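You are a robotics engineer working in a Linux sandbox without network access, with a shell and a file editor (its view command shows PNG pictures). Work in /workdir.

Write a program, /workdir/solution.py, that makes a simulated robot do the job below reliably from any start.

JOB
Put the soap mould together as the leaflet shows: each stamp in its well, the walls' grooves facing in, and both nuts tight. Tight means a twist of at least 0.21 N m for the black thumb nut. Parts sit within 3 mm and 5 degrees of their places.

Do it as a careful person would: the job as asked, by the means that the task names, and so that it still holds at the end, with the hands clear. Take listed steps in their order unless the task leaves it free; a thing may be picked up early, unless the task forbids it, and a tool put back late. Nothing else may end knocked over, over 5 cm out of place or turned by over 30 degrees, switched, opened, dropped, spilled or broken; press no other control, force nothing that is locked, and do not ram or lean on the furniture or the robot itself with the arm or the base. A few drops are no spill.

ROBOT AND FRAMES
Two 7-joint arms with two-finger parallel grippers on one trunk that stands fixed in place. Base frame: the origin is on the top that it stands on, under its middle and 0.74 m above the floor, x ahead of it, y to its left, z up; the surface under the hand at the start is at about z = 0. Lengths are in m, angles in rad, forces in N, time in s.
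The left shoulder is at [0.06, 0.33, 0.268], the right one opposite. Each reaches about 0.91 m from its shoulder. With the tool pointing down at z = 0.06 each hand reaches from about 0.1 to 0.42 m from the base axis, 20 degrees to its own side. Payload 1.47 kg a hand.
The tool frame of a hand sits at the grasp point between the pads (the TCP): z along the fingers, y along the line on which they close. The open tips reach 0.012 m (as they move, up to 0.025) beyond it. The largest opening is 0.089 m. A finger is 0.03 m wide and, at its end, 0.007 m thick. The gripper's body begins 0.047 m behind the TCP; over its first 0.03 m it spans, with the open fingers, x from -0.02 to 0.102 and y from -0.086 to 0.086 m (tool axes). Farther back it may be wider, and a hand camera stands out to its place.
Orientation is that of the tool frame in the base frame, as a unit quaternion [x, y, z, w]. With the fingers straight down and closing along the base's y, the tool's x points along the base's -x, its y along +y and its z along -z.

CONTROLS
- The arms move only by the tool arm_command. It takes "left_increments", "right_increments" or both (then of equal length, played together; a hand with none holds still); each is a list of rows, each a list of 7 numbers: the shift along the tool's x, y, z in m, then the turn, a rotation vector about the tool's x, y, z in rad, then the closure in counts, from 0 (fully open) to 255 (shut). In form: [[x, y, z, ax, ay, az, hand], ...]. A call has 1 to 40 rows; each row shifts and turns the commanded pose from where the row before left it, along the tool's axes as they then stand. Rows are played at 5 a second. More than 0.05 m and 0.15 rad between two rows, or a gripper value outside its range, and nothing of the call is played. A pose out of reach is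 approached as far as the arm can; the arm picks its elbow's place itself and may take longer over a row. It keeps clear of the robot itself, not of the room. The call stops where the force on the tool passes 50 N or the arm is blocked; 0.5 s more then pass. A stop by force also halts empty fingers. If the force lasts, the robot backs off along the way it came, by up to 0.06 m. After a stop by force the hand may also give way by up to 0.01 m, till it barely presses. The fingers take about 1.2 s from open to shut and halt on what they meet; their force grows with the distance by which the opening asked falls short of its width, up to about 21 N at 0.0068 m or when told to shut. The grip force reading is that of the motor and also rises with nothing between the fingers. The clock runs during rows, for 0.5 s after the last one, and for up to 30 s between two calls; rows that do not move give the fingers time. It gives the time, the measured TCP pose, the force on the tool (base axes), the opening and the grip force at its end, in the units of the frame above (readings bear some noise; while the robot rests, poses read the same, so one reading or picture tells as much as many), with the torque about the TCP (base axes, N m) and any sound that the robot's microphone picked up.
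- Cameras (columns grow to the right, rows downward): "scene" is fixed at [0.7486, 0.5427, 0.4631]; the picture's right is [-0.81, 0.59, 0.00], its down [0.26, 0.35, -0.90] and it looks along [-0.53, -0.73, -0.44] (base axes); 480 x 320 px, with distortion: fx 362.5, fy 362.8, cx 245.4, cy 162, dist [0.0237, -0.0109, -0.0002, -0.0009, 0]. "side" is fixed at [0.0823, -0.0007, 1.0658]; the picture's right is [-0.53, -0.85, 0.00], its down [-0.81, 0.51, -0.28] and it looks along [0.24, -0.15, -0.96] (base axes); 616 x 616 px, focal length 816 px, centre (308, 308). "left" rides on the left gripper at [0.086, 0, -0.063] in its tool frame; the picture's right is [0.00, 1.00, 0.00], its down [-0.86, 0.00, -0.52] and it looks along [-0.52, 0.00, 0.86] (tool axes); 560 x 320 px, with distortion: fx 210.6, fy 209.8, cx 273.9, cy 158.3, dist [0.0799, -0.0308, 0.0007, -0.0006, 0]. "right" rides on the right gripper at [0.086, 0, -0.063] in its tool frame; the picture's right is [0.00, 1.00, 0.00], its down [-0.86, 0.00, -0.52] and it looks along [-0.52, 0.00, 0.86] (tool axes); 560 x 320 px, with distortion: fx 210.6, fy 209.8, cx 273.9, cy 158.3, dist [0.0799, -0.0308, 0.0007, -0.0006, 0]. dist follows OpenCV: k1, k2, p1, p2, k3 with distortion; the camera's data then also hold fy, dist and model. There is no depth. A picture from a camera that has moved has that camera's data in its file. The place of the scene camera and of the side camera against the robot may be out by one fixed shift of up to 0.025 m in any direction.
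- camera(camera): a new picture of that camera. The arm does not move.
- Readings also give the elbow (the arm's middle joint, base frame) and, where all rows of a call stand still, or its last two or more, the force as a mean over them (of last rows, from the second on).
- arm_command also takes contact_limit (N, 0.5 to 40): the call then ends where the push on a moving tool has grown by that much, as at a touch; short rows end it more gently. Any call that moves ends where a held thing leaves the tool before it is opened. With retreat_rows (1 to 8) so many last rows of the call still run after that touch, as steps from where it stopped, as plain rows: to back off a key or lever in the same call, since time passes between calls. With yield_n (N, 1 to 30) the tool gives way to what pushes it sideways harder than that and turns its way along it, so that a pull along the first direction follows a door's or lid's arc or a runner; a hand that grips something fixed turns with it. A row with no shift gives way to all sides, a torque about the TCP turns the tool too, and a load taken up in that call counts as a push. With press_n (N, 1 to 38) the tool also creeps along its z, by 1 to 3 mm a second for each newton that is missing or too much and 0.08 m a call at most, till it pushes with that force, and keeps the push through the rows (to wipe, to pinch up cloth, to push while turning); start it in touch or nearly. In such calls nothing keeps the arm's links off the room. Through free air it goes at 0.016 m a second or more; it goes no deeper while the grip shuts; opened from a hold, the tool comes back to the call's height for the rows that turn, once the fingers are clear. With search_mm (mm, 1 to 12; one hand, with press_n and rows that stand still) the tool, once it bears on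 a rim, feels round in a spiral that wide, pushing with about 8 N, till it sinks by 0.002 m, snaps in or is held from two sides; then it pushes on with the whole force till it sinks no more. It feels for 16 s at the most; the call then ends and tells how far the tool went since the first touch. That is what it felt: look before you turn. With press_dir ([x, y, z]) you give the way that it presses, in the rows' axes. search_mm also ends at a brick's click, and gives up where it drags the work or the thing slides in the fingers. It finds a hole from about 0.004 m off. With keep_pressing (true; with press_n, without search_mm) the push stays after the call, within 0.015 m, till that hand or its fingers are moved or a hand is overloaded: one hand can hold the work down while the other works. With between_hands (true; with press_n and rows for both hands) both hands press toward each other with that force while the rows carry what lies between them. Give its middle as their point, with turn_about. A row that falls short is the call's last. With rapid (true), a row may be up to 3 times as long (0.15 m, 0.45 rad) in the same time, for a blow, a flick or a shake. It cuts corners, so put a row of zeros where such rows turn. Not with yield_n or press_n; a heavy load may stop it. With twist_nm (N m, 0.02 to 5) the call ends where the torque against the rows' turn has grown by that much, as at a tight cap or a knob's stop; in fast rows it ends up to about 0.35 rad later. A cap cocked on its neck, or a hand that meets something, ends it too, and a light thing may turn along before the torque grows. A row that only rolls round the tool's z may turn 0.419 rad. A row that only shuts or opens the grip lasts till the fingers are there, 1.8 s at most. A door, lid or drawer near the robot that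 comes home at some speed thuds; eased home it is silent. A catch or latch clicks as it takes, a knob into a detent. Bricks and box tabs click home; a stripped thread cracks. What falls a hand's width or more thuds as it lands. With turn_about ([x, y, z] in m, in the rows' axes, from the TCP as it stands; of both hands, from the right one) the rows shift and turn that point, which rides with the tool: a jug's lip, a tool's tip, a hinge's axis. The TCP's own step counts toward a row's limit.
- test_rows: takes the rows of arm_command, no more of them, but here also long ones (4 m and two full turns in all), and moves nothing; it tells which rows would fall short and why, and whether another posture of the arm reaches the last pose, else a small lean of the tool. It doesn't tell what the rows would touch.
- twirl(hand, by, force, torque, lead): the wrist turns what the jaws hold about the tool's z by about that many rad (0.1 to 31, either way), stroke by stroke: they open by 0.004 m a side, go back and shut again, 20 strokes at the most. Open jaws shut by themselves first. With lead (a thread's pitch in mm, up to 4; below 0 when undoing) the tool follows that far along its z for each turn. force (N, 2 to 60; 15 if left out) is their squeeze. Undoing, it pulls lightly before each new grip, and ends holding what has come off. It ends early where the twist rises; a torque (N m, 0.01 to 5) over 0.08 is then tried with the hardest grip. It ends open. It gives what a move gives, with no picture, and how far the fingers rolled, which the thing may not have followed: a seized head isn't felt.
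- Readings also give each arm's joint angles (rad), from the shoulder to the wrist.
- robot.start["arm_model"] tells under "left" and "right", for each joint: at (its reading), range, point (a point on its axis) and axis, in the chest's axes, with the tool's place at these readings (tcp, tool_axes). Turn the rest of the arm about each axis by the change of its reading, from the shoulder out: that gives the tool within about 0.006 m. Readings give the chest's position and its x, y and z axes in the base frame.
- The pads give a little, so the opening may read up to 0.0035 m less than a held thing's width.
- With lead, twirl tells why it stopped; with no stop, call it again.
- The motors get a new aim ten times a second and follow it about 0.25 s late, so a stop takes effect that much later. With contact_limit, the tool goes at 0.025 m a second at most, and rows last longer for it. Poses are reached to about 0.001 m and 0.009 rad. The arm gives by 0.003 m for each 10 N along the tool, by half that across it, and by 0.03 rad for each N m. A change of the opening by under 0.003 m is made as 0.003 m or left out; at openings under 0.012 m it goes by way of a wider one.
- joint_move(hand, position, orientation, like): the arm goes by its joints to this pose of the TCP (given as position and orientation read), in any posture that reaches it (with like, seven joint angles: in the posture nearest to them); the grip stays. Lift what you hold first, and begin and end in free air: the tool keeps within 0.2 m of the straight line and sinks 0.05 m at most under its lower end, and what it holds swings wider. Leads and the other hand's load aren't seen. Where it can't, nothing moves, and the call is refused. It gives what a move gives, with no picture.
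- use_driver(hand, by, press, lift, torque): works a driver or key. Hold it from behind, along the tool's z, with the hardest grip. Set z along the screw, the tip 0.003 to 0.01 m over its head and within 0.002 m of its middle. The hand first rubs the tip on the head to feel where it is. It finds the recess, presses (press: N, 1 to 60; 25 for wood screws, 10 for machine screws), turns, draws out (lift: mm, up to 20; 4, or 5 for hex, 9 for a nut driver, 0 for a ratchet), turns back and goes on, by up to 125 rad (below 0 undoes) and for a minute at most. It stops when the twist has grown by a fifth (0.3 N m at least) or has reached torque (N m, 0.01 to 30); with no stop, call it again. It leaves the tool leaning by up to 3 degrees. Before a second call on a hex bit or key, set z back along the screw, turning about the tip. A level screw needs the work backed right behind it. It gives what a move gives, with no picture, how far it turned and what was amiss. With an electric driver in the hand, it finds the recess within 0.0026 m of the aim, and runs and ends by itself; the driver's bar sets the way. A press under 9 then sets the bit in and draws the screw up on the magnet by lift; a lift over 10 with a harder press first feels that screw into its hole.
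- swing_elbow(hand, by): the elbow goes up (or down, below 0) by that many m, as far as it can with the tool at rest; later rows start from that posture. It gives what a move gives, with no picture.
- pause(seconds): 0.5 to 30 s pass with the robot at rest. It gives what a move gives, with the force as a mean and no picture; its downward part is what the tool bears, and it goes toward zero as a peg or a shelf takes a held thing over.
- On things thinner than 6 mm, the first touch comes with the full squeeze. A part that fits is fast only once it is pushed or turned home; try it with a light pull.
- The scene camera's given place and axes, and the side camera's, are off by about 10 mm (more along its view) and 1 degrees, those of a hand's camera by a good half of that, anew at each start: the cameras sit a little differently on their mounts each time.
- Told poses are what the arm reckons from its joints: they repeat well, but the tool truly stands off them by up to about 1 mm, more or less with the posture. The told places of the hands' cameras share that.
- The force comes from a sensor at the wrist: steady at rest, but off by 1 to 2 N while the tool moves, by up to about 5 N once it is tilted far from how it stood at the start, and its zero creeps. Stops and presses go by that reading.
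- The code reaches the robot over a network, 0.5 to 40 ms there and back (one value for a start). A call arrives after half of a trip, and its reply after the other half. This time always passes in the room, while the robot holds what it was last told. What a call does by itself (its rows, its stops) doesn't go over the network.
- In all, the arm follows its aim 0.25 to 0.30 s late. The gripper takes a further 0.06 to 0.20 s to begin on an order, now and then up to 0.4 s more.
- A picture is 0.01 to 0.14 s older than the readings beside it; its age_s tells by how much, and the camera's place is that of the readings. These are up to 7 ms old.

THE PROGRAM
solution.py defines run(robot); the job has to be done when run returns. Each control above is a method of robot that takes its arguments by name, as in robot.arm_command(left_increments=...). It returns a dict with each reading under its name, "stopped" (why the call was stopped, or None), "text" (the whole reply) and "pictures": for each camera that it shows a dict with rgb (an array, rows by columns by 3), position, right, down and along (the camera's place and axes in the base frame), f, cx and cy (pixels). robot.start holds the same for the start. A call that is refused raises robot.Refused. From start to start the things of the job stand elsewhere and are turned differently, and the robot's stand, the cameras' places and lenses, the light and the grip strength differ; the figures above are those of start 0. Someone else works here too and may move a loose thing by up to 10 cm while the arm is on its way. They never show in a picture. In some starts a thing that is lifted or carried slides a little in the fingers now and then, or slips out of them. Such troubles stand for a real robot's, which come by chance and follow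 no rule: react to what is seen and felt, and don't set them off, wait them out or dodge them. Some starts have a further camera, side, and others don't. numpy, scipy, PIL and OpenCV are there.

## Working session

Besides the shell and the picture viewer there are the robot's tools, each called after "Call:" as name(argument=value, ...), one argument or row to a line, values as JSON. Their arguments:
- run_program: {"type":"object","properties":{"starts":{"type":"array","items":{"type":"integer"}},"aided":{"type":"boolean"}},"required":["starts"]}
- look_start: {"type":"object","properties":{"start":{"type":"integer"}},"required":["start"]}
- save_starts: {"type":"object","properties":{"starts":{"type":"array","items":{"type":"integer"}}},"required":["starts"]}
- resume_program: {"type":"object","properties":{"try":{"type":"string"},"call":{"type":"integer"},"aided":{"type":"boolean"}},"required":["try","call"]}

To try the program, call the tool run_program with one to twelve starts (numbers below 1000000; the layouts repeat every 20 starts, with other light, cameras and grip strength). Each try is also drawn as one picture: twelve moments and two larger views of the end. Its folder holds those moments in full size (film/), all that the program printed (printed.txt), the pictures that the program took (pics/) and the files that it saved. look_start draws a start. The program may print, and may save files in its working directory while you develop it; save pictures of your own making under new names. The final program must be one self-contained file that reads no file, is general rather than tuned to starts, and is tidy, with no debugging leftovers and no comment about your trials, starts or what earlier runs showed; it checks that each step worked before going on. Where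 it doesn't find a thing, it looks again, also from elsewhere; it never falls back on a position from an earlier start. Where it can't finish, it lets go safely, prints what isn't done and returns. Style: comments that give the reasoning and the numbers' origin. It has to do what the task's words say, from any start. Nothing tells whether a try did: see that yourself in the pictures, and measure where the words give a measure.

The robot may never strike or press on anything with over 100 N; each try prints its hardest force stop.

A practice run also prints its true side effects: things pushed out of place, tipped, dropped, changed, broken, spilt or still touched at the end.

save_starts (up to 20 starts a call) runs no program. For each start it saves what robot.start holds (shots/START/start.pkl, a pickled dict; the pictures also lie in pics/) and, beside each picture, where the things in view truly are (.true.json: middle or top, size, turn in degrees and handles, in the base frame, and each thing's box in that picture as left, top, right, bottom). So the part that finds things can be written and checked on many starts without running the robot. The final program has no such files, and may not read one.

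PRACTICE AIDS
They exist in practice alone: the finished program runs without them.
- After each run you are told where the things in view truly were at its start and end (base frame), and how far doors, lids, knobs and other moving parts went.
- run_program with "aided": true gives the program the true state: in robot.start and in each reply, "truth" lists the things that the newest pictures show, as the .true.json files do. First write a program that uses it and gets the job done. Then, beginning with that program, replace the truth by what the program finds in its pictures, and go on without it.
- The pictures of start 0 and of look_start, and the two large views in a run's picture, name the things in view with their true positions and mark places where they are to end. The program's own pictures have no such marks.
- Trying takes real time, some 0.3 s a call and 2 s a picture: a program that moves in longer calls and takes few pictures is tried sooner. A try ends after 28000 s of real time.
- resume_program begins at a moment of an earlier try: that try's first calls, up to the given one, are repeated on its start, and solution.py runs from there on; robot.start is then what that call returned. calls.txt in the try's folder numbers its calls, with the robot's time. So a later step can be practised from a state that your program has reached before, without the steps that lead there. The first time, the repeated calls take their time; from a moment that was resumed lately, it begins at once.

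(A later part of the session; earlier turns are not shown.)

```bash
cd /workdir && cat src/10_head* src/15_shapes* src/16_parts*
```

```text
"""Puts the soap mould together in the leaflet's order.

The hands photograph the table and calibrate their cameras on the mould's base. Parts are found by
fitting the edges of their known shapes to the pictures. Each part is then looked at closely, taken
with a grip that is free both where it lies and where it belongs, felt into its seat, and looked at
again. A step that does not work out raises a Mishap, after which the part is looked for anew.
"""
import itertools
from functools import cache

import cv2
import numpy as np
from scipy import fft, optimize
from scipy.spatial.transform import Rotation
import sys; sys.path.insert(0, '/workdir'); from dev import dev, recorder  # dev

MM = 0.001
DEG = np.pi / 180
EX, EY, EZ = np.eye(3)


# --------------------------------------------------------------------------------------
# Poses are 4 x 4 matrices; lengths are in m.
# --------------------------------------------------------------------------------------

def shift(x=0.0, y=0.0, z=0.0):
    pose = np.eye(4)
    pose[:3, 3] = x, y, z
    return pose


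def turn(axis, angle=1.0):
    pose = np.eye(4)
    pose[:3, :3] = cv2.Rodrigues(np.asarray(axis, float) * angle)[0]
    return pose


def step(six):
    """The pose that a shift and a rotation vector describe, as in a row of arm_command."""
    return shift(*six[:3]) @ turn(six[3:6])


def six_of(pose):
    return np.r_[pose[:3, 3], Rotation.from_matrix(pose[:3, :3]).as_rotvec()]


def inv(pose):
    return np.linalg.inv(pose)


def apply(pose, points):
    return np.asarray(points, float) @ pose[:3, :3].T + pose[:3, 3]


def unit(vectors):
    return vectors / np.maximum(np.linalg.norm(vectors, axis=-1, keepdims=True), 1e-12)


def yaw_of(pose):
    return np.arctan2(pose[1, 0], pose[0, 0])


def wrap(angle):
    return (angle + np.pi) % (2 * np.pi) - np.pi


def distance(first, second, lever=0.05):
    """How far two poses are apart, with their turn counted at the end of a lever."""
    return np.linalg.norm(six_of(inv(first) @ second) * np.repeat([1, lever], 3))


def turned_about(pose, point, yaw):
    return shift(*point) @ turn(EZ, yaw) @ shift(*-point) @ pose


def pointing_down(position, yaw):
    """A tool pose with the fingers down and the camera's side (the tool's x) towards yaw."""
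    return shift(*position) @ turn(EZ, yaw) @ turn(EX, np.pi)


# --------------------------------------------------------------------------------------
# Shapes
# --------------------------------------------------------------------------------------

class Box:
    def __init__(self, pose, half):
        self.pose, self.half = pose, np.asarray(half, float)

    @staticmethod
    def between(x, y, z):
        """A box from its ranges in mm."""
        ends = np.array([x, y, z], float) * MM
        return Box(shift(*ends.mean(1)), abs(ends[:, 1] - ends[:, 0]) / 2)

    def moved(self, pose):
        return Box(pose @ self.pose, self.half)

    def grown(self, margin):
        return Box(self.pose, self.half + margin)

    @property
    def top(self):
        return self.pose[2, 3] + abs(self.pose[2, :3]) @ self.half

    def corners(self):
        return apply(self.pose, (np.array(list(np.ndindex(2, 2, 2))) * 2 - 1) * self.half)

    def holds(self, points):
        return (abs(apply(inv(self.pose), points)) < self.half).all(-1)

    def hides(self, points, eye):
        to_box = inv(self.pose)
        start = apply(to_box, points)
        ray = apply(to_box, eye) - start + 1e-9
        first, second = (-self.half - start) / ray, (self.half - start) / ray
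        enter, leave = np.minimum(first, second).max(1), np.maximum(first, second).min(1)
        return (leave > np.maximum(enter, 0)) & (enter < 1)


def clearance(boxes, others):
    """The least gap between two sets of boxes along their separating axes; below 0 they overlap."""
    if not len(boxes) or not len(others):
        return np.inf
    poses, halves = (np.array([getattr(box, name) for box in (*boxes, *others)]) for name in ("pose", "half"))
    first, second = np.indices((len(boxes), len(others))).reshape(2, -1) + [[0], [len(boxes)]]
    apart = poses[second, :3, 3] - poses[first, :3, 3]
    radii = np.linalg.norm(halves, axis=1)
    rough = np.linalg.norm(apart, axis=1) - radii[first] - radii[second]
    near = rough < 0.03
    if not near.any():
        return rough.min()
    first, second, apart = first[near], second[near], apart[near]
    a, b = poses[first, :3, :3].swapaxes(1, 2), poses[second, :3, :3].swapaxes(1, 2)
    axes = unit(np.concatenate([a, b, np.cross(a[:, :, None], b[:, None] + 1e-6).reshape(-1, 9, 3) + 1e-9], 1))
    extent = sum((abs(axes @ own.swapaxes(1, 2)) * halves[index, None]).sum(2)
                 for own, index in ((a, first), (b, second)))
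    return (abs(np.einsum("nij,nj->ni", axes, apart)) - extent).max(1).min()


class Shape:
    """Edges to look for in pictures, and boxes that stand for the solid."""

    def __init__(self, spacing):
        self.spacing, self.rows, self.boxes, self.screens = spacing * MM, np.zeros((0, 13)), [], []

    def add(self, points, tangents, first, second, weight):
        """Edge points (mm) with the normals of the two faces that meet there."""
        columns = np.broadcast_arrays(np.asarray(points) * MM, unit(np.asarray(tangents, float)), first, second)
        self.rows = np.r_[self.rows, np.c_[np.hstack(columns), np.full(len(points), weight)]]

    def line(self, a, b, first=EZ, second=EZ, weight=1.0):
        a, b = np.array(a, float), np.array(b, float)
        count = max(1, int(np.linalg.norm(b - a) * MM / self.spacing))
        self.add(a + (b - a) * ((np.arange(count) + 0.5) / count)[:, None], b - a, first, second, weight)

    def polygon(self, corners, z, weight=1.0):
        for a, b in zip(corners, corners[1:] + corners[:1]):
            self.line([*a, z], [*b, z], weight=weight)

    def rectangle(self, x, y, z, length, width):
        self.polygon([(x + a * length / 2, y + b * width / 2) for a, b in ((-1, -1), (1, -1), (1, 1), (-1, 1))], z)

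    def circle(self, centre, radius, face=EZ, outer=False, weight=1.0, arc=(0, 360)):
        count = int(radius * MM * (arc[1] - arc[0]) * DEG / self.spacing)
        angles = (arc[0] + (arc[1] - arc[0]) * (np.arange(count) + 0.5) / count) * DEG
        out = np.c_[np.cos(angles), np.sin(angles), np.zeros(count)]
        self.add(np.array(centre) + radius * out, np.cross(EZ, out), face, out if outer else face, weight)

    def visible_edges(self, eye):
        points, tangents, first, second, weights = np.split(self.rows, [3, 6, 9, 12], axis=1)
        sight = unit(eye - points)
        keep = np.maximum((sight * first).sum(1), (sight * second).sum(1)) > 0.05
        for box in self.screens:
            keep[keep] = ~box.hides(points[keep] + 1.5 * MM * sight[keep], eye)
        return points[keep], tangents[keep], weights[keep, 0]

    def outline(self, pose):
        """The edges that a pose puts into the x-y plane."""
        points, tangents = apply(pose, self.rows[:, :3]), self.rows[:, 3:6] @ pose[:3, :3].T
        keep = (abs(points[:, 2]) < 0.1 * MM) & (abs(tangents[:, 2]) < 0.1)
        return points[keep], tangents[keep], self.rows[keep, 12]


# All sizes are in mm, measured in close-up pictures. The base's frame lies in the middle of its
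# top face, with x along it.
BASE_TOP, FELT, BIN_TOP = 33 * MM, 8 * MM, 70 * MM
WELL_X, WELL_Y, WELL_DEPTH = 62, 27, 5
POST_TOP, STUD_X, COLLAR_TOP, STUD_TOP = 38, 132, 40.5, 60


def base_shape():
    shape = Shape(3)
    shape.rectangle(0, 0, 0, 296, 152)
    for a in (-1, 1):
        for x in (-WELL_X, 0, WELL_X):
            # A well's rim blurs into the edge of its floor, so it counts for little.
            shape.circle([x, a * WELL_Y, 0], 19, weight=0.3)
        shape.circle([a * STUD_X, 0, COLLAR_TOP], 9, weight=1.5)
        shape.screens += [Box.between([a * 123, a * 141], [-9, 9], [0, COLLAR_TOP - 1]),
                          Box.between([a * 128, a * 136], [-4, 4], [0, STUD_TOP])]
        for b in (-1, 1):
            peg = [(83.1, 44.1), (90.1, 44.1), (90.1, 51.1), (83.1, 51.1)]
            angle = [(90.6, 51.6), (101.6, 51.6), (101.6, 41.2), (105.6, 41.2),
                     (105.6, 66.6), (80.2, 66.6), (80.2, 62.6), (90.6, 62.6)]
            for corners in (peg, angle):
                shape.polygon([(a * x, b * y) for x, y in corners], POST_TOP)
            shape.screens.append(Box.between([a * 79.5, a * 106], [b * 40.5, b * 67], [0, POST_TOP - 0.5]))
    # The slab comes twice: up to the wells' floors, and up to its top.
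    slabs = [Box.between([-148, 148], [-76, 76], [-BASE_TOP / MM, top]) for top in (-WELL_DEPTH, 0)]
    shape.boxes = shape.screens + slabs
    return shape


def leaflet_shape():
    """An A3 sheet with x up its slope, and the stand behind it."""
    shape = Shape(6)
    shape.rectangle(0, 0, 0, 296, 418)
    shape.boxes = [Box.between([-150, 150], [-212, 212], [-150, 0])]
    return shape


def board_shape(length, width, pegs, peg_size, peg_top):
    """The rack or the tray, about the middle of its felt, with the pegs that parts stand between or lie on."""
    shape = Shape(3)
    shape.rectangle(0, 0, 0, length, width)
    shape.boxes = [Box.between([-length / 2 - 4, length / 2 + 4], [-width / 2 - 4, width / 2 + 4], [-FELT / MM, 0])]
    for x, y in pegs:
        shape.rectangle(x, y, peg_top, *peg_size)
        shape.boxes.append(Box(shift(x * MM, y * MM), np.r_[np.divide(peg_size, 2), peg_top] * MM))
    return shape


def bin_shape():
    """The bin of cloths, about the middle of its rim. Their folds pass for stamps and nuts."""
    shape = Shape(3)
    shape.rectangle(0, 0, 0, 198, 138)
    shape.rectangle(0, 0, 0, 190, 130)
    shape.boxes = [Box.between([-101, 101], [-71, 71], [-BIN_TOP / MM, 5])]
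    return shape


BASE, LEAFLET, BIN = base_shape(), leaflet_shape(), bin_shape()
# The rack's pegs come in fours: the x of a slot, half the pegs' spacing across it, and their y.
RACK_ROWS = ((98, 6, 105), (98, 6, 29), (46, 9, 99), (46, 9, 29), (-6, 6, 71), (-58, 9, 67), (-110, 9, 67))
RACK_PEGS = [(x + a * half, b * y) for x, half, y in RACK_ROWS for a in (-1, 1) for b in (-1, 1)]
RACK = board_shape(260, 250, RACK_PEGS, (6, 12), 12)
TRAY = board_shape(290, 180, [(-70, -64), (70, -64)], (10, 40), 8)
LEAFLET_SLOPE = turn(EY, -60 * DEG)


def tip_reach(opening):
    """How far the tips reach beyond the TCP; they swing back as the jaws open (felt on the table)."""
    return np.interp(opening, [0.010, 0.037, 0.054, 0.072, 0.089], [0.025, 0.0242, 0.022, 0.018, 0.012])


@cache
def finger_boxes(opening):
    """Each finger as its tip, the rib on its back, its shank, its joint and its links, in the tool's frame."""
    half, tip = max(opening, 0) / 2 / MM, tip_reach(opening) / MM
    boxes = []
    for side in (-1, 1):
        boxes += [Box.between([-15.5, 15.5], [side * half, side * (half + 7)], [tip - 16, tip]),
                  Box.between([-8, 8], [side * half, side * (half + 14)], [tip - 45, tip - 7.5]),
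                  Box.between([-15.5, 15.5], [side * half, side * (half + 12)], [tip - 45, tip - 16]),
                  Box.between([-15.5, 15.5], [side * half, side * (half + 20)], [tip - 62, tip - 45]),
                  Box.between([-15.5, 15.5], [side * (half + 5), side * (half + 42)], [tip - 85, tip - 58])]
    return boxes


CAMERA_BOX = Box.between([15, 103], [-15, 15], [-80, -47])
BODY_BOXES = [Box.between([-38, 38], [-50, 50], [-150, -60]), Box.between([-45, 45], [-45, 45], [-290, -150])]


def gripper_boxes(opening):
    """The fingers, the camera on its arm, the gripper's body and the wrist, in the tool's frame."""
    return finger_boxes(opening) + [CAMERA_BOX] + BODY_BOXES


def moved(boxes, pose):
    return [box.moved(pose) for box in boxes]


def lowest(boxes):
    return min(2 * box.pose[2, 3] - box.top for box in boxes)


CUT = 2.6       # half the width of a groove or slot


def plate_shape(length, thickness, grooves=(), slots=(), slot_side=1):
    """A wall or divider, 40 high, about its middle. Grooves are on +y; slots reach half way."""
    a, b, shape = length / 2, thickness / 2, Shape(1.5)
    for up in (-1, 1):
        z, face = 20 * up, up * EZ
        through = list(slots) if up == slot_side else []
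        for side in (-1, 1):
            cuts = through + list(grooves if side > 0 else [])
            ends = [-a] + [x + s * CUT for x in cuts for s in (-1, 1)] + [a]
            for begin, end in zip(ends[::2], ends[1::2]):
                shape.line([begin, side * b, z], [end, side * b, z], face, side * EY, 0.4)
            shape.line([side * a, -b, z], [side * a, b, z], face, side * EX, 1.5)
            shape.line([up * a, side * b, -20], [up * a, side * b, 20], up * EX, side * EY, 0.6)
            for x in grooves:
                shape.line([x + side * CUT, b - 4, z], [x + side * CUT, b, z], face, face, 1.5)
            for x in through:
                shape.line([x + side * CUT, -b, z], [x + side * CUT, b, z], face, face, 1.5)
            for x in slots:
                shape.line([x + up * CUT, side * b, 0], [x + up * CUT, side * b, 20 * slot_side],
                           side * EY, side * EY, 0.6)
        for x in grooves:
            shape.line([x - CUT, b - 4, z], [x + CUT, b - 4, z], face, face)
            shape.line([x + up * CUT, b, -20], [x + up * CUT, b, 20], EY, EY, 0.6)
    shape.boxes = [Box.between([-a, a], [-b, b], [-20, 20])]
    return shape


def disc_shape(radius, low, high):
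    shape = Shape(1.5)
    shape.circle([0, 0, low], radius, -EZ, outer=True)
    shape.circle([0, 0, high], radius, EZ, outer=True)
    # Three boxes turned against each other stand for the round.
    box = Box.between([-0.93 * radius, 0.93 * radius], [-radius / 2, radius / 2], [low, high])
    shape.boxes = [box.moved(turn(EZ, angle * DEG)) for angle in (0, 60, 120)]
    return shape


HUB_RADIUS, HUB_HEIGHT = 9, 5


def nut_shape():
    """A fluted wheel with a hub under it. In the hand's shadow, the hole is all that stands out."""
    shape = disc_shape(14.5, HUB_HEIGHT - 8.5, 8.5)
    shape.screens = [box.grown(-MM) for box in shape.boxes]
    shape.circle([0, 0, -8.5], HUB_RADIUS, -EZ, outer=True)
    for up in (-1, 1):
        shape.circle([0, 0, up * 8.5], 3.8, up * EZ, weight=2.5)
    shape.boxes.append(Box.between([-8, 8], [-8, 8], [-8.5, 0]))
    return shape


def bar_shape():
    shape = Shape(2)
    for up in (-1, 1):
        for side in (-1, 1):
            shape.line([-121, side * 7, 6 * up], [121, side * 7, 6 * up], up * EZ, side * EY, 0.5)
            shape.circle([side * STUD_X, 0, 6 * up], 13, up * EZ, outer=True,
                         arc=(-145, 145) if side > 0 else (35, 325))
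            shape.circle([side * STUD_X, 0, 6 * up], 4.6, up * EZ, weight=1.5)
    shape.boxes = [Box.between([-121, 121], [-7, 7], [-6, 6]),
                   Box.between([-145, -119], [-12, 12], [-6, 6]), Box.between([119, 145], [-12, 12], [-6, 6])]
    return shape


class Kind:
    """A sort of part, with its frame in its middle.

    'colour' has the ranges of hue (degrees), saturation (%) and value that it shows in light and
    shade. A half turn about an axis in 'same' changes nothing, one about 'twin' only its grooves,
    slots or hub. Its 'seats' are x, y, z and yaw on the base; it meets its guides 'entry' above them.
    """

    def __init__(self, name, size, shape, colour, seats, entry, same=(), twin=None):
        self.name, self.shape, self.colour, self.entry = name, shape, np.array(colour, float), entry * MM
        self.size = self.length, self.width, self.height = np.array(size) * MM
        self.seats = [shift(x * MM, y * MM, z * MM) @ turn(EZ, yaw * DEG) for x, y, z, yaw in seats]
        self.round = self.length == self.width
        self.twins = [np.eye(4)] + ([] if twin is None else [turn(twin, np.pi)])
        self.alike = [np.eye(4)] + [turn(axis, np.pi) for axis in same]
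        if self.round:
            self.alike = [turn(EZ, yaw * DEG) for yaw in range(0, 360, 15)]
        # Points just inside the solid, where its colour is to be seen.
        t = np.linspace(-1, 1, 12, endpoint=False)
        x, y = (0.3 * np.cos(np.pi * t), 0.3 * np.sin(np.pi * t)) if self.round else (0.4 * t, 0 * t)
        self.core = np.array([(a * self.length, b * self.width, side * (self.height / 2 - 1.5 * MM))
                              for a, b in zip(x, y) for side in (-1, 1)])

    def coloured(self, rgb):
        hue, saturation, value = np.moveaxis(cv2.cvtColor(np.float32(rgb), cv2.COLOR_RGB2HSV), -1, 0)
        # In the dark, grain and a colour cast make anything look saturated, so there it counts for less.
        saturation = 100 * saturation * value / (value + 30)
        low, high = self.colour.T
        return (((hue - low[0]) % 360 <= high[0] - low[0]) & (low[1] <= saturation)
                & (saturation <= high[1]) & (low[2] <= value) & (value <= high[2]))

    def below_middle(self, pose):
        """How far the part reaches under its middle."""
        return -(self.shape.rows[:, :3] @ pose[2, :3]).min()


def stamp_kind(name, colour, x):
    seats = [(x, side * WELL_Y, 14.5 / 2 - WELL_DEPTH, 0) for side in (-1, 1)]
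    return Kind(name + " stamp", (36, 36, 14.5), disc_shape(17.75, -7.25, 7.25), colour, seats, WELL_DEPTH)


# The leaflet has the lavender stamps on the left, the pine in the middle and the honey on the right.
STAMPS = [stamp_kind("lavender", [(245, 345), (13, 50), (30, 255)], -WELL_X),
          stamp_kind("pine", [(70, 160), (19, 55), (20, 190)], 0),
          stamp_kind("honey", [(31, 58), (45, 100), (55, 255)], WELL_X)]
WOOD = [(18, 50), (14, 58), (40, 255)]
LONG_WALL = Kind("long wall", (180, 10, 40), plate_shape(180, 10, grooves=(-31, 31)), WOOD,
                 [(0, -57, 20, 0), (0, 57, 20, 180)], POST_TOP, same=[EY], twin=EZ)
SHORT_WALL = Kind("short wall", (102, 10, 40), plate_shape(102, 10, grooves=(0,)), WOOD,
                  [(96, 0, 20, 90), (-96, 0, 20, -90)], POST_TOP, same=[EY], twin=EZ)
LONG_DIVIDER = Kind("long divider", (189, 4, 40), plate_shape(189, 4, slots=(-31, 31)), [(0, 360), (0, 36), (75, 255)],
                    [(0, 0, 20, 0)], 40, same=[EZ], twin=EX)
CROSS_DIVIDER = Kind("cross divider", (111, 4, 40), plate_shape(111, 4, slots=(0,), slot_side=-1),
                     [(195, 235), (11, 60), (40, 255)], [(31, 0, 20, 90), (-31, 0, 20, 90)], 40, same=[EZ], twin=EX)
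BAR = Kind("clamp bar", (290, 14, 12), bar_shape(), [(-15, 11), (24, 100), (50, 255)],
           [(0, 0, 46, 0)], STUD_TOP - 40, same=[EX, EY, EZ])
NUT = Kind("thumb nut", (30, 30, 17), nut_shape(), [(0, 360), (0, 30), (0, 130)],
           [(side * STUD_X, 0, 52 + 17 / 2, 0) for side in (-1, 1)], STUD_TOP - 52, twin=EX)
KINDS = STAMPS + [LONG_WALL, SHORT_WALL, LONG_DIVIDER, CROSS_DIVIDER, BAR, NUT]     # in the leaflet's order
```

```bash
cd /workdir && cat src/60_job.py | head -400
```

```text
# --------------------------------------------------------------------------------------
# Keeping track of the table
# --------------------------------------------------------------------------------------

class Bench:
    """What stands where, and how the hands get about and look at it."""

    def __init__(self, robot):
        self.hands = [Hand(robot, "left"), Hand(robot, "right")]
        self.bases = {}         # the base's pose as each hand has it; the arms disagree by up to 2 mm
        self.loose = []         # things that are yet to be fitted
        self.seated = []        # things in the mould, in the base's frame
        self.lost = {}          # for a kind, the place where one of its parts went missing
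        self.overview = []      # the latest pictures of the whole table
        self.boards, self.bin = [], []
        self.parked = set()
        # Until the leaflet is found, the hands keep off the far side of the table.
        self.leaflet = [Box.between([540, 800], [-500, 500], [0, 280])]
        self.columns = [Box(shift(*hand.shoulder[:2], 0.16) @ turn(EZ, yaw), [0.058, 0.058, 0.16])
                        for hand in self.hands for yaw in (0, np.pi / 4)]

    def tall_things(self):
        """What is in the way even at a safe height. The work is laid out to both sides of the leaflet;
        farther out than 0.6 m from that, and than the hands' own starting room, there may be furniture."""
        middle = self.leaflet[0].pose[1, 3]
        bounds = [Box(shift(0.3, side * (max(0.555, side * middle + 0.6) + 0.5), 0.3), [0.6, 0.5, 0.6])
                  for side in (-1, 1)]
        return self.leaflet + self.columns + bounds

    def fitted(self, hand):
        return moved([box for thing in self.seated for box in thing.boxes()], self.bases[hand])

    def mould(self, hand, wells=False):
        """The base and what is in it. With 'wells' the slab ends at their floors, so that stamps fit in."""
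        return moved(BASE.boxes[:-1] if wells else BASE.boxes, self.bases[hand]) + self.fitted(hand)

    def clutter(self, but=None):
        return [box for thing in self.loose if thing is not but for box in thing.boxes()]

    def solids(self, hand, but=None):
        return self.boards + self.bin + self.mould(hand) + self.clutter(but)

    def missing(self, kind):
        return len(kind.seats) - sum(thing.kind is kind for thing in self.loose + self.seated)

    def lose(self, thing):
        self.loose.remove(thing)
        self.lost[thing.kind] = thing.place

    def nearer_hand(self, point):
        return min(self.hands, key=lambda hand: hand.radius(point))

    def park(self, hand, obstacles=()):
        if hand not in self.parked:
            hand.travel(pointing_down([0.27, 0.44 * hand.side, 0.36], 0), self.tall_things() + list(obstacles))
            self.parked.add(hand)

    def go(self, hand, pose, like=None):
        """Takes a hand to a pose, with the other one out of the way."""
        for other in self.hands:
            if other is not hand:
                self.park(other)
        self.parked.discard(hand)
        hand.travel(pose, self.tall_things(), like)

    def viewpoints(self, hand, point, yaw, lean, distance, aside):
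        """Poses that show a point and that the hand can take, the nearest to the wished way first."""
        obstacles = self.tall_things()
        changes = itertools.product((0, -25, 25, -50, 50), (0, -10, 10, -20, 20, 30), (0, 50), (0, 40, 80), (0, 40))
        for swing, tip, farther, ahead, inwards in sorted(changes, key=lambda change: np.abs(change) @ [2, 2, 1, 1, 1]):
            pose = looking(point, yaw + swing * DEG, lean + tip * DEG, distance + farther * MM)
            pose = hand.over(shift(ahead * MM, -hand.side * inwards * MM) @ pose @ shift(y=aside))
            right, down, along = apply(inv(pose @ CAMERA_IN_TOOL), point)
            if (abs(right) < 0.6 * along and -0.45 * along < down < 0.25 * along    # lower down are the fingers
                    and clearance(moved(hand.boxes(), pose), obstacles) > 0.015 and hand.posture(pose) is not None):
                yield pose

    def view(self, hand, point, yaw, lean, distance, aside=0.0):
        """A picture of a point, as a list of one or none."""
        if hand.closure and not hand.load:
            hand.rise()
            hand.open_to(WIDE)
        for pose in itertools.islice(self.viewpoints(hand, point, yaw, lean, distance, aside), 5):
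            try:
                self.go(hand, pose)
            except Blocked:
                dev("no view", pose)  # dev
                continue
            hand.move(pose, settle=1)
            return [hand.look()]
        return []

    def inspect(self, hand, point, distance=0.22):
        """Two pictures of a place from different sides, which together tell its depth."""
        first = self.view(hand, point, hand.bearing(point) + hand.side * 28 * DEG, 10 * DEG, distance)
        yaw = yaw_of(first[0].tool) if first else hand.bearing(point)
        return first + self.view(hand, point, yaw - hand.side * 56 * DEG, 10 * DEG, distance)

    def circle(self, hand, point):
        """Pictures of a place from all round."""
        return [view for yaw in (120, 40, -40, -120)
                for view in self.view(hand, point, hand.bearing(point) + hand.side * yaw * DEG, 8 * DEG, 0.24)]

    def survey(self, hands, vary=0):
        """Pictures of each hand's half of the table; 'vary' gives other viewpoints."""
        stations = ((0.42, 0.42, 0, 31), (0.24, 0.42, 0, 10), (0.30, 0.34, 90, 15), (0.44, 0.22, 0, 31),
                    (0.24, 0.20, 0, 10), (0.30, 0.18, -90, 15), (0.36, 0.0, 0, 25))
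        return [view for hand in hands for x, y, yaw, lean in stations
                for view in self.view(hand, np.array([x - 0.03 * vary, hand.side * (y - 0.04 * vary), 0]),
                                      hand.side * (yaw - 35 * vary) * DEG, lean * DEG, 0.31 - 0.03 * vary)]

    def get_bearings(self):
        """Finds the base, calibrates both cameras on it, and finds the leaflet and the parts."""
        for hand in sorted(self.hands, key=lambda hand: -abs(hand.pose[1, 3])):
            self.park(hand)
        for vary in range(3):
            self.overview = self.survey(self.hands, vary)
            base = find_base(self.overview)
            dev("rough base", base.pose, base.support)  # dev
            if base and base.support > PLAUSIBLE:
                self.bases = {}
                self.overview += [view for hand in self.hands[::-1] for view in self.calibrate(hand, base.pose, vary)]
                # If the hands disagree, the base was moved between their looks.
                if len(self.bases) == 2 and distance(*self.bases.values()) < 8 * MM:
                    break
        else:
            raise Impasse("the base was not found")
        leaflet = find_leaflet(self.overview)
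        if leaflet is not None:
            self.leaflet = moved(LEAFLET.boxes, leaflet)
        dev("leaflet", leaflet)  # dev
        self.read_overview()

    def read_overview(self, thorough=False):
        self.boards = find_fixture(self.overview, RACK, FELT) + find_fixture(self.overview, TRAY, FELT)
        self.bin = find_fixture(self.overview, BIN, BIN_TOP) or self.bin
        self.take_stock(Search(self.overview, thorough=thorough), KINDS, PLAUSIBLE if thorough else DOUBTFUL)

    def calibrate(self, hand, base, vary):
        """Views from all round tell the camera's offset from the base's place; two of them are off
        to the side, which shows how the camera is turned."""
        stations = ((-120, 0, 0), (-50, 20, 0.04), (10, 0, 0), (60, 20, -0.04), (100, 0, 0))
        views = [view for yaw, lean, aside in stations for view in self.view(
            hand, np.r_[base[:2, 3], BASE_TOP], hand.side * (yaw + 10 * vary) * DEG, lean * DEG, 0.23, aside)]
        hand.mount = np.eye(4)
        found = calibrate(hand, views, base) if len(views) > 2 else None
        dev("calibration", found and found.support)  # dev
        if found and found.support > SURE:
            # Both ends of the base are alike; its x shall point to the robot's right.
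            self.bases[hand] = levelled(found.pose, BASE_TOP) @ turn(EZ, np.pi * (base[1, 0] > 0))
            dev("base", hand.name, self.bases[hand], found.support, "mount", hand.mount)  # dev
        else:
            hand.mount = np.eye(4)      # a wrong mount would spoil the next search as well
        return views

    def sight_base(self, views):
        """The base's pose in pictures. If it is not where it was, it is looked for and None is given."""
        hand, known = views[0].hand, self.bases[views[0].hand]
        screens = self.fitted(hand) + [box for view in views for box in moved(hand.held(), view.tool)]
        # The base's bevel gives a second edge close by, so short searches from several starts are safest.
        spread = [2 * MM, 2 * MM, 0.1 * MM, 0.02 * DEG, 0.02 * DEG, 0.5 * DEG]
        fits = [fit(views, BASE, known @ shift(x * MM, y * MM), spread, (2.5, 2, 1.5), screens)
                for x in (0, -2.5, 2.5) for y in (0, -2.5, 2.5)]
        found = max(fits, key=lambda found: found.support + 0.04 * (found is fits[0]))
        dev("  base", inv(known) @ found.pose, found.support, found.count, fits[0].support)  # dev
        if found.support > 0.5:
            if distance(known, found.pose, 0.15) > 1.5 * MM:
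                self.shift_base(hand, found.pose)
            return levelled(found.pose, BASE_TOP)
        for vary in range(3):
            views = self.survey([hand], vary - 1) if vary else views + self.inspect(hand, known[:3, 3], 0.3)
            rough = find_base(views)
            found = rough and fit(views, BASE, levelled(rough.pose, BASE_TOP), LEVEL)
            dev("  base anew", found and found.pose, found and found.support)  # dev
            if found and found.support > PLAUSIBLE:
                self.shift_base(hand, found.pose @ turn(EZ, np.pi * (found.pose[:3, 0] @ known[:3, 0] < 0)))
                return None
        raise Mishap("the base is not to be seen")

    def shift_base(self, hand, pose):
        change = levelled(pose, BASE_TOP) @ inv(self.bases[hand])
        self.bases = {other: change @ base for other, base in self.bases.items()}

    def take_stock(self, search, kinds, least=PLAUSIBLE):
        """Adds what is missing of these kinds to the loose things."""
        barren = self.bin + [box.grown(-0.01) for box in self.tall_things()]
        for kind in filter(self.missing, kinds) if search.views else ():
            others = self.mould(search.views[0].hand, wells=True) + barren + self.clutter()
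            found = [thing for thing in search.find(kind, self.missing(kind), others) if thing.quality > least]
            dev("found", kind.name, self.missing(kind), *[x for thing in found for x in (thing.pose, thing.quality)])  # dev
            self.loose += found

    def refresh(self, views, point):
        """Checks the things around a point against new pictures, and looks for those that are gone."""
        gone = []
        for thing in self.loose[:]:
            if np.linalg.norm((thing.place - point)[:2]) < 0.09 + thing.kind.length / 2:
                seen = examine(views, thing.kind, thing.pose, [3 * MM] * 3 + [4 * DEG] * 3,
                               self.mould(views[0].hand, wells=True) + self.clutter(thing), (4, 3, 2, 1.5))
                if seen.quality < SURE: dev("  refresh", thing.kind.name, seen.pose, seen.quality, seen.count)  # dev
                if seen.quality > PLAUSIBLE:
                    thing.pose, thing.quality = seen.pose, seen.quality
                elif seen.count > 15 or np.allclose(thing.place, point):
                    self.lose(thing)
                    gone.append(thing.kind)
        if gone:
            self.take_stock(Search(views, around(point, gone)), [kind for kind in KINDS if kind in gone])

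    def recover(self, kind):
        """Looks from all round at where a part went missing, and then at the mould; gives the last pictures."""
        place, middle, views = self.lost.pop(kind), self.bases[self.hands[0]][:3, 3], []
        for point in (np.r_[place[:2].clip(*TABLE.T), 0.02], middle):
            if self.missing(kind):
                views = self.circle(self.nearer_hand(point), point)
                self.take_stock(Search(views, around(point, [kind]), thorough=True), [kind], least_quality(kind))
        return views

    def measure(self, thing, views, afresh=False):
        """Fits a thing closely. A pose in which it lies square on something is the likelier one."""
        kind, hand, reaches = thing.kind, views[0].hand, (4, 3, 2, 1.5, 1.5)
        others = self.mould(hand, wells=True) + self.clutter(thing)
        free = examine(views, kind, thing.pose, [3 * MM] * 3 + [5 * DEG] * 3, others, reaches)
        search = Search(views, thorough=True)
        if afresh and kind.round:
            free = max(free, search.tumbled(kind, free.place, others), key=lambda seen: seen.quality)
        elif afresh and free.quality < 0.7:
            free = max(free, *search.slanted(kind, [free.pose], others), key=lambda seen: seen.quality)
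        if kind.round:
            free.pose = disc_pose(free)
        under = moved(free.boxes(), shift(z=-0.01))
        floors = {0} | {round(box.top, 4) for box in self.solids(hand, thing) if clearance([box], under) < 0}

        def resting(pose, tilt):
            ways = np.r_[np.c_[pose[:2, :3] * 3 * MM, np.zeros((2, 3))], [np.r_[0, 0, 0, pose[2, :3] * 3 * DEG]]]
            lifts = [floor - Thing(kind, pose).underside for floor in floors]
            return [examine(views, kind, raised(pose, lift), [0.1 * MM] * 3 + [tilt] * 3, others, reaches, ways)
                    for lift in lifts if abs(lift) < 9 * MM]

        square = resting(squared(free.pose), 0.01 * DEG)
        # A disc is too small for its height to be judged well, but it has to rest on something.
        askew = kind.round and resting(free.pose, 3 * DEG) or [free]
        best = max(square + askew, key=lambda seen: seen.quality + 0.04 * (seen in square))
        dev("  measure", kind.name, free.pose, free.quality, "->", best.pose, best.quality)  # dev
        if kind.round:
            best.pose = disc_pose(best, None if kind is NUT else thing.pose[:3, 2])
        thing.pose, thing.quality = best.pose, best.quality

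    def tell_face(self, thing, views):
        """Turns a stamp's pose so that its z is on the side of the motif, as far as that can be seen."""
        if thing.kind in STAMPS:
            plain = relief(views, thing) < PLAIN and relief(self.circle(views[0].hand, thing.place), thing) < PLAIN
            thing.pose = disc_pose(thing, -EZ if plain else EZ)

    def locate(self, kind):
        """A loose thing of a kind, freshly seen, with the pictures of it."""
        mould = self.mould(self.hands[0])
        for vary in range(4):
            if vary:
                self.overview = self.survey(self.hands, vary - 1)
                self.read_overview(thorough=vary == 3)
            for _ in range(3):
                earlier = {lost: self.recover(lost) for lost in list(self.lost)}.get(kind, [])
                things = [thing for thing in self.loose if thing.kind is kind]
                if not things:
                    break
                # What lies on the mould is in the way of the rest.
                thing = min(things, key=lambda thing: (clearance(thing.boxes(), mould) > 2 * MM,
                                                       thing.failures, thing.place[0]))
                hand, point = self.nearer_hand(thing.place), thing.place.copy()
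                views = self.inspect(hand, point)
                views += nearest_views([view for view in earlier if view.hand is hand], point)
                if not views:
                    self.lose(thing)
                    continue
                self.refresh(views, point)
                for thing in self.loose[:]:
                    if thing.kind is kind and np.linalg.norm(thing.place - point) < 0.02:
                        self.measure(thing, views, afresh=True)
                        if thing.quality > (least_quality(kind) if vary < 3 else PLAUSIBLE):
                            self.tell_face(thing, views)
                            return thing, views
                        self.lose(thing)
        raise Impasse(f"a {kind.name} is nowhere to be seen")


# --------------------------------------------------------------------------------------
# The job
# --------------------------------------------------------------------------------------

ATTEMPTS = 8                # for each part, counting those that only turn it or put it within reach
TWIST, PITCH = 0.3, 1.25    # N m, well over the 0.21 asked for; mm, as an M8 thread has
CIRCLES = np.array([0.9, 1.4, 1.9, 2.4, 1.4]) * MM
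STROKE = 1.6                # rad; strokes this short keep the camera and the elbow to one side


class Job(Bench):
    def __init__(self, robot):
        super().__init__(robot)
        self.robot = robot
        self.barred = []        # tool poses that turned out to be blocked
        self.origin = None      # the site that the latest part was taken from

    def free_seats(self, kind):
        return [seat for seat in kind.seats if not any(thing.pose is seat for thing in self.seated)]

    def source(self, thing, hand, rough=False):
        """A thing's site. A rough grip takes it as if it lay square, with fingers opened wide enough for its slant."""
        pose, gaps = thing.pose, [9, 6, 3.5, 2]
        # What a thing lies on is no obstacle, as the fingers stay above its underside anyway.
        obstacles = self.tall_things() + [box for box in self.solids(hand, thing) if box.top > thing.underside + 2 * MM]
        if rough:
            square = Thing(thing.kind, squared(pose))
            # Standing, it is pinched at its top; lying, the fingers have to get down beside its low edge.
            if thing.kind.below_middle(square.pose) > 0.6 * thing.kind.size.min():
                top = square.pose[2, :3] * 0.3 * thing.kind.size[1:].max()
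                pose = shift(*apply(thing.pose, top) - apply(square.pose, top)) @ square.pose
            else:
                pose = raised(square.pose, thing.underside - square.underside)
            gaps = [16, 12] + gaps
        return Site(thing.kind, [pose], obstacles, thing.underside + 0.7 * MM, np.array(gaps) * MM, self.barred,
                    steepest=(42 if thing.kind.round else 50) * DEG, askew=thing.boxes() * rough)

    def target(self, kind, hand, but=None):
        # A nut is let go on the tip of its stud; a stamp may drop the last millimetre into its well.
        poses = [raised(self.bases[hand] @ seat, kind.entry * (kind is NUT)) for seat in self.free_seats(kind)]
        poses = [pose for pose in poses if clearance(moved(kind.shape.boxes, pose), self.clutter(but)) > 0]
        if not poses:
            raise Mishap(f"something lies where the {kind.name} belongs")
        obstacles = self.tall_things() + self.mould(hand, wells=True) + self.clutter(but)
        return Site(kind, poses, obstacles, BASE_TOP - 0.3 * MM, [4 * MM], self.barred, steepest=38 * DEG)

    def spare_sites(self, kind, hand, avoid):
        """Free places among the work to put a part down, the roomiest first."""
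        middle = self.leaflet[0].pose[1, 3]
        plan = Plan([], np.eye(4), [(0.13, 0.54), (middle - 0.44, middle + 0.44)], 2 * MM)
        free = np.zeros(plan.grid.shape[:2], np.uint8)
        free[1:-1, 1:-1] = 1
        obstacles = self.tall_things() + self.solids(hand, avoid)
        for box in obstacles:
            # A part may lie on a board's felt, but not across its edge.
            outline = cv2.convexHull(plan.cells(box.corners())[:, ::-1].copy())
            cv2.drawContours(free, [outline], 0, 0, cv2.FILLED if box.top > FELT + MM else 1)
        room = cv2.distanceTransform(free, cv2.DIST_L2, 3) * plan.pitch
        off_reach = abs(np.linalg.norm((plan.grid - hand.shoulder)[..., :2], axis=-1) - 0.41)
        # A disc that is let go at up to 45 degrees falls flat; from 60 on it stays on its edge.
        tilts = {0: 0, 25: 3, 45: 10, 90: 25, 180: 0} if kind.round else dict.fromkeys((0, 90, 180, 270), 0)
        attitudes = [(turn(EZ, yaw * DEG) @ turn(EX, tilt * DEG), cost)
                     for tilt, cost in tilts.items() for yaw in range(0, 360, 45)]
        for _, spot in plan.peaks((room - 0.05 * off_reach) * (off_reach < 0.14), 0 * room, 0.015, 40, 0.02):
            poses, costs = [], []
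            for attitude, cost in attitudes:
                pose = shift(*spot[:2, 3], FELT + kind.below_middle(attitude)) @ attitude
                cells = plan.cells(apply(pose, 1.25 * kind.core)).clip(0, np.array(room.shape) - 1)
                if room[tuple(cells.T)].min() > 0.008:
                    poses.append(pose), costs.append(cost)
            if poses and not (avoid and np.linalg.norm((spot[:3, 3] - avoid.place)[:2]) < 0.04):
                yield Site(kind, poses, obstacles, FELT + MM, [8 * MM], self.barred, costs)

    def hover(self, hold, tool):
        """Takes a hand above 'tool', which is about the hold's pose. A hold that it can't get to is barred."""
        try:
            self.go(hold.hand, hold.hand.over(tool), hold.joints)
        except Blocked:
            self.barred.append((hold.hand, hold.tool))
            raise

    def pick(self, thing, hold, views, rough=False):
        """Takes a thing with a planned hold, looking again twice on the way down."""
        hand, kind, grip, tool = hold.hand, thing.kind, hold.grip, hold.tool
        own = inv(thing.pose) @ tool
        views = [view for view in views if view.hand is hand]
        hand.rise()
        hand.open_to(hold.opening)
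        self.hover(hold, tool)
        if not hand.reaches(tool):
            self.barred.append((hand, tool))
            raise Mishap(f"the {kind.name} is out of reach this way")
        way = way_out(tool)
        clear = max(box.top for box in thing.boxes()) - lowest(moved(finger_boxes(grip.width), tool))
        for height in (0.055, 0.012):
            if not hand.move(shift(*(clear + height) * way) @ tool, settle=2):
                self.barred.append((hand, tool))
                raise Mishap(f"the way to the {kind.name} is blocked")
            views.append(hand.look())
            before = thing.pose
            last = examine(views[-1:], kind, before, [1.5 * MM] * 3 + [1 * DEG] * 3,
                           self.mould(hand, wells=True) + self.clutter(thing), (8, 5, 3, 2))
            dev("  last look", last.place - before[:3, 3], last.quality, last.count)  # dev
            if last.quality < DOUBTFUL or np.linalg.norm(last.place - before[:3, 3]) > 5 * MM:
                raise Mishap(f"the {kind.name} is no longer where it was")
            self.measure(thing, views)
            # A disc's pose says nothing about its turn, and a plate may prove to be the other way round.
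            tool = shift(*thing.place - before[:3, 3]) @ tool if kind.round else thing.pose @ own
            if distance(hold.tool, tool) > 6 * MM or thing.pose[:3, 2] @ before[:3, 2] < 0.8:
                raise Mishap(f"the {kind.name} lies otherwise than it seemed")
        hand.move(shift(*(clear + 4 * MM) * way) @ tool, pace=0.01)
        if not hand.move(tool, pace=0.004, settle=2, contact_limit=4):
            short = (hand.pose - tool)[:3, 3] @ way
```

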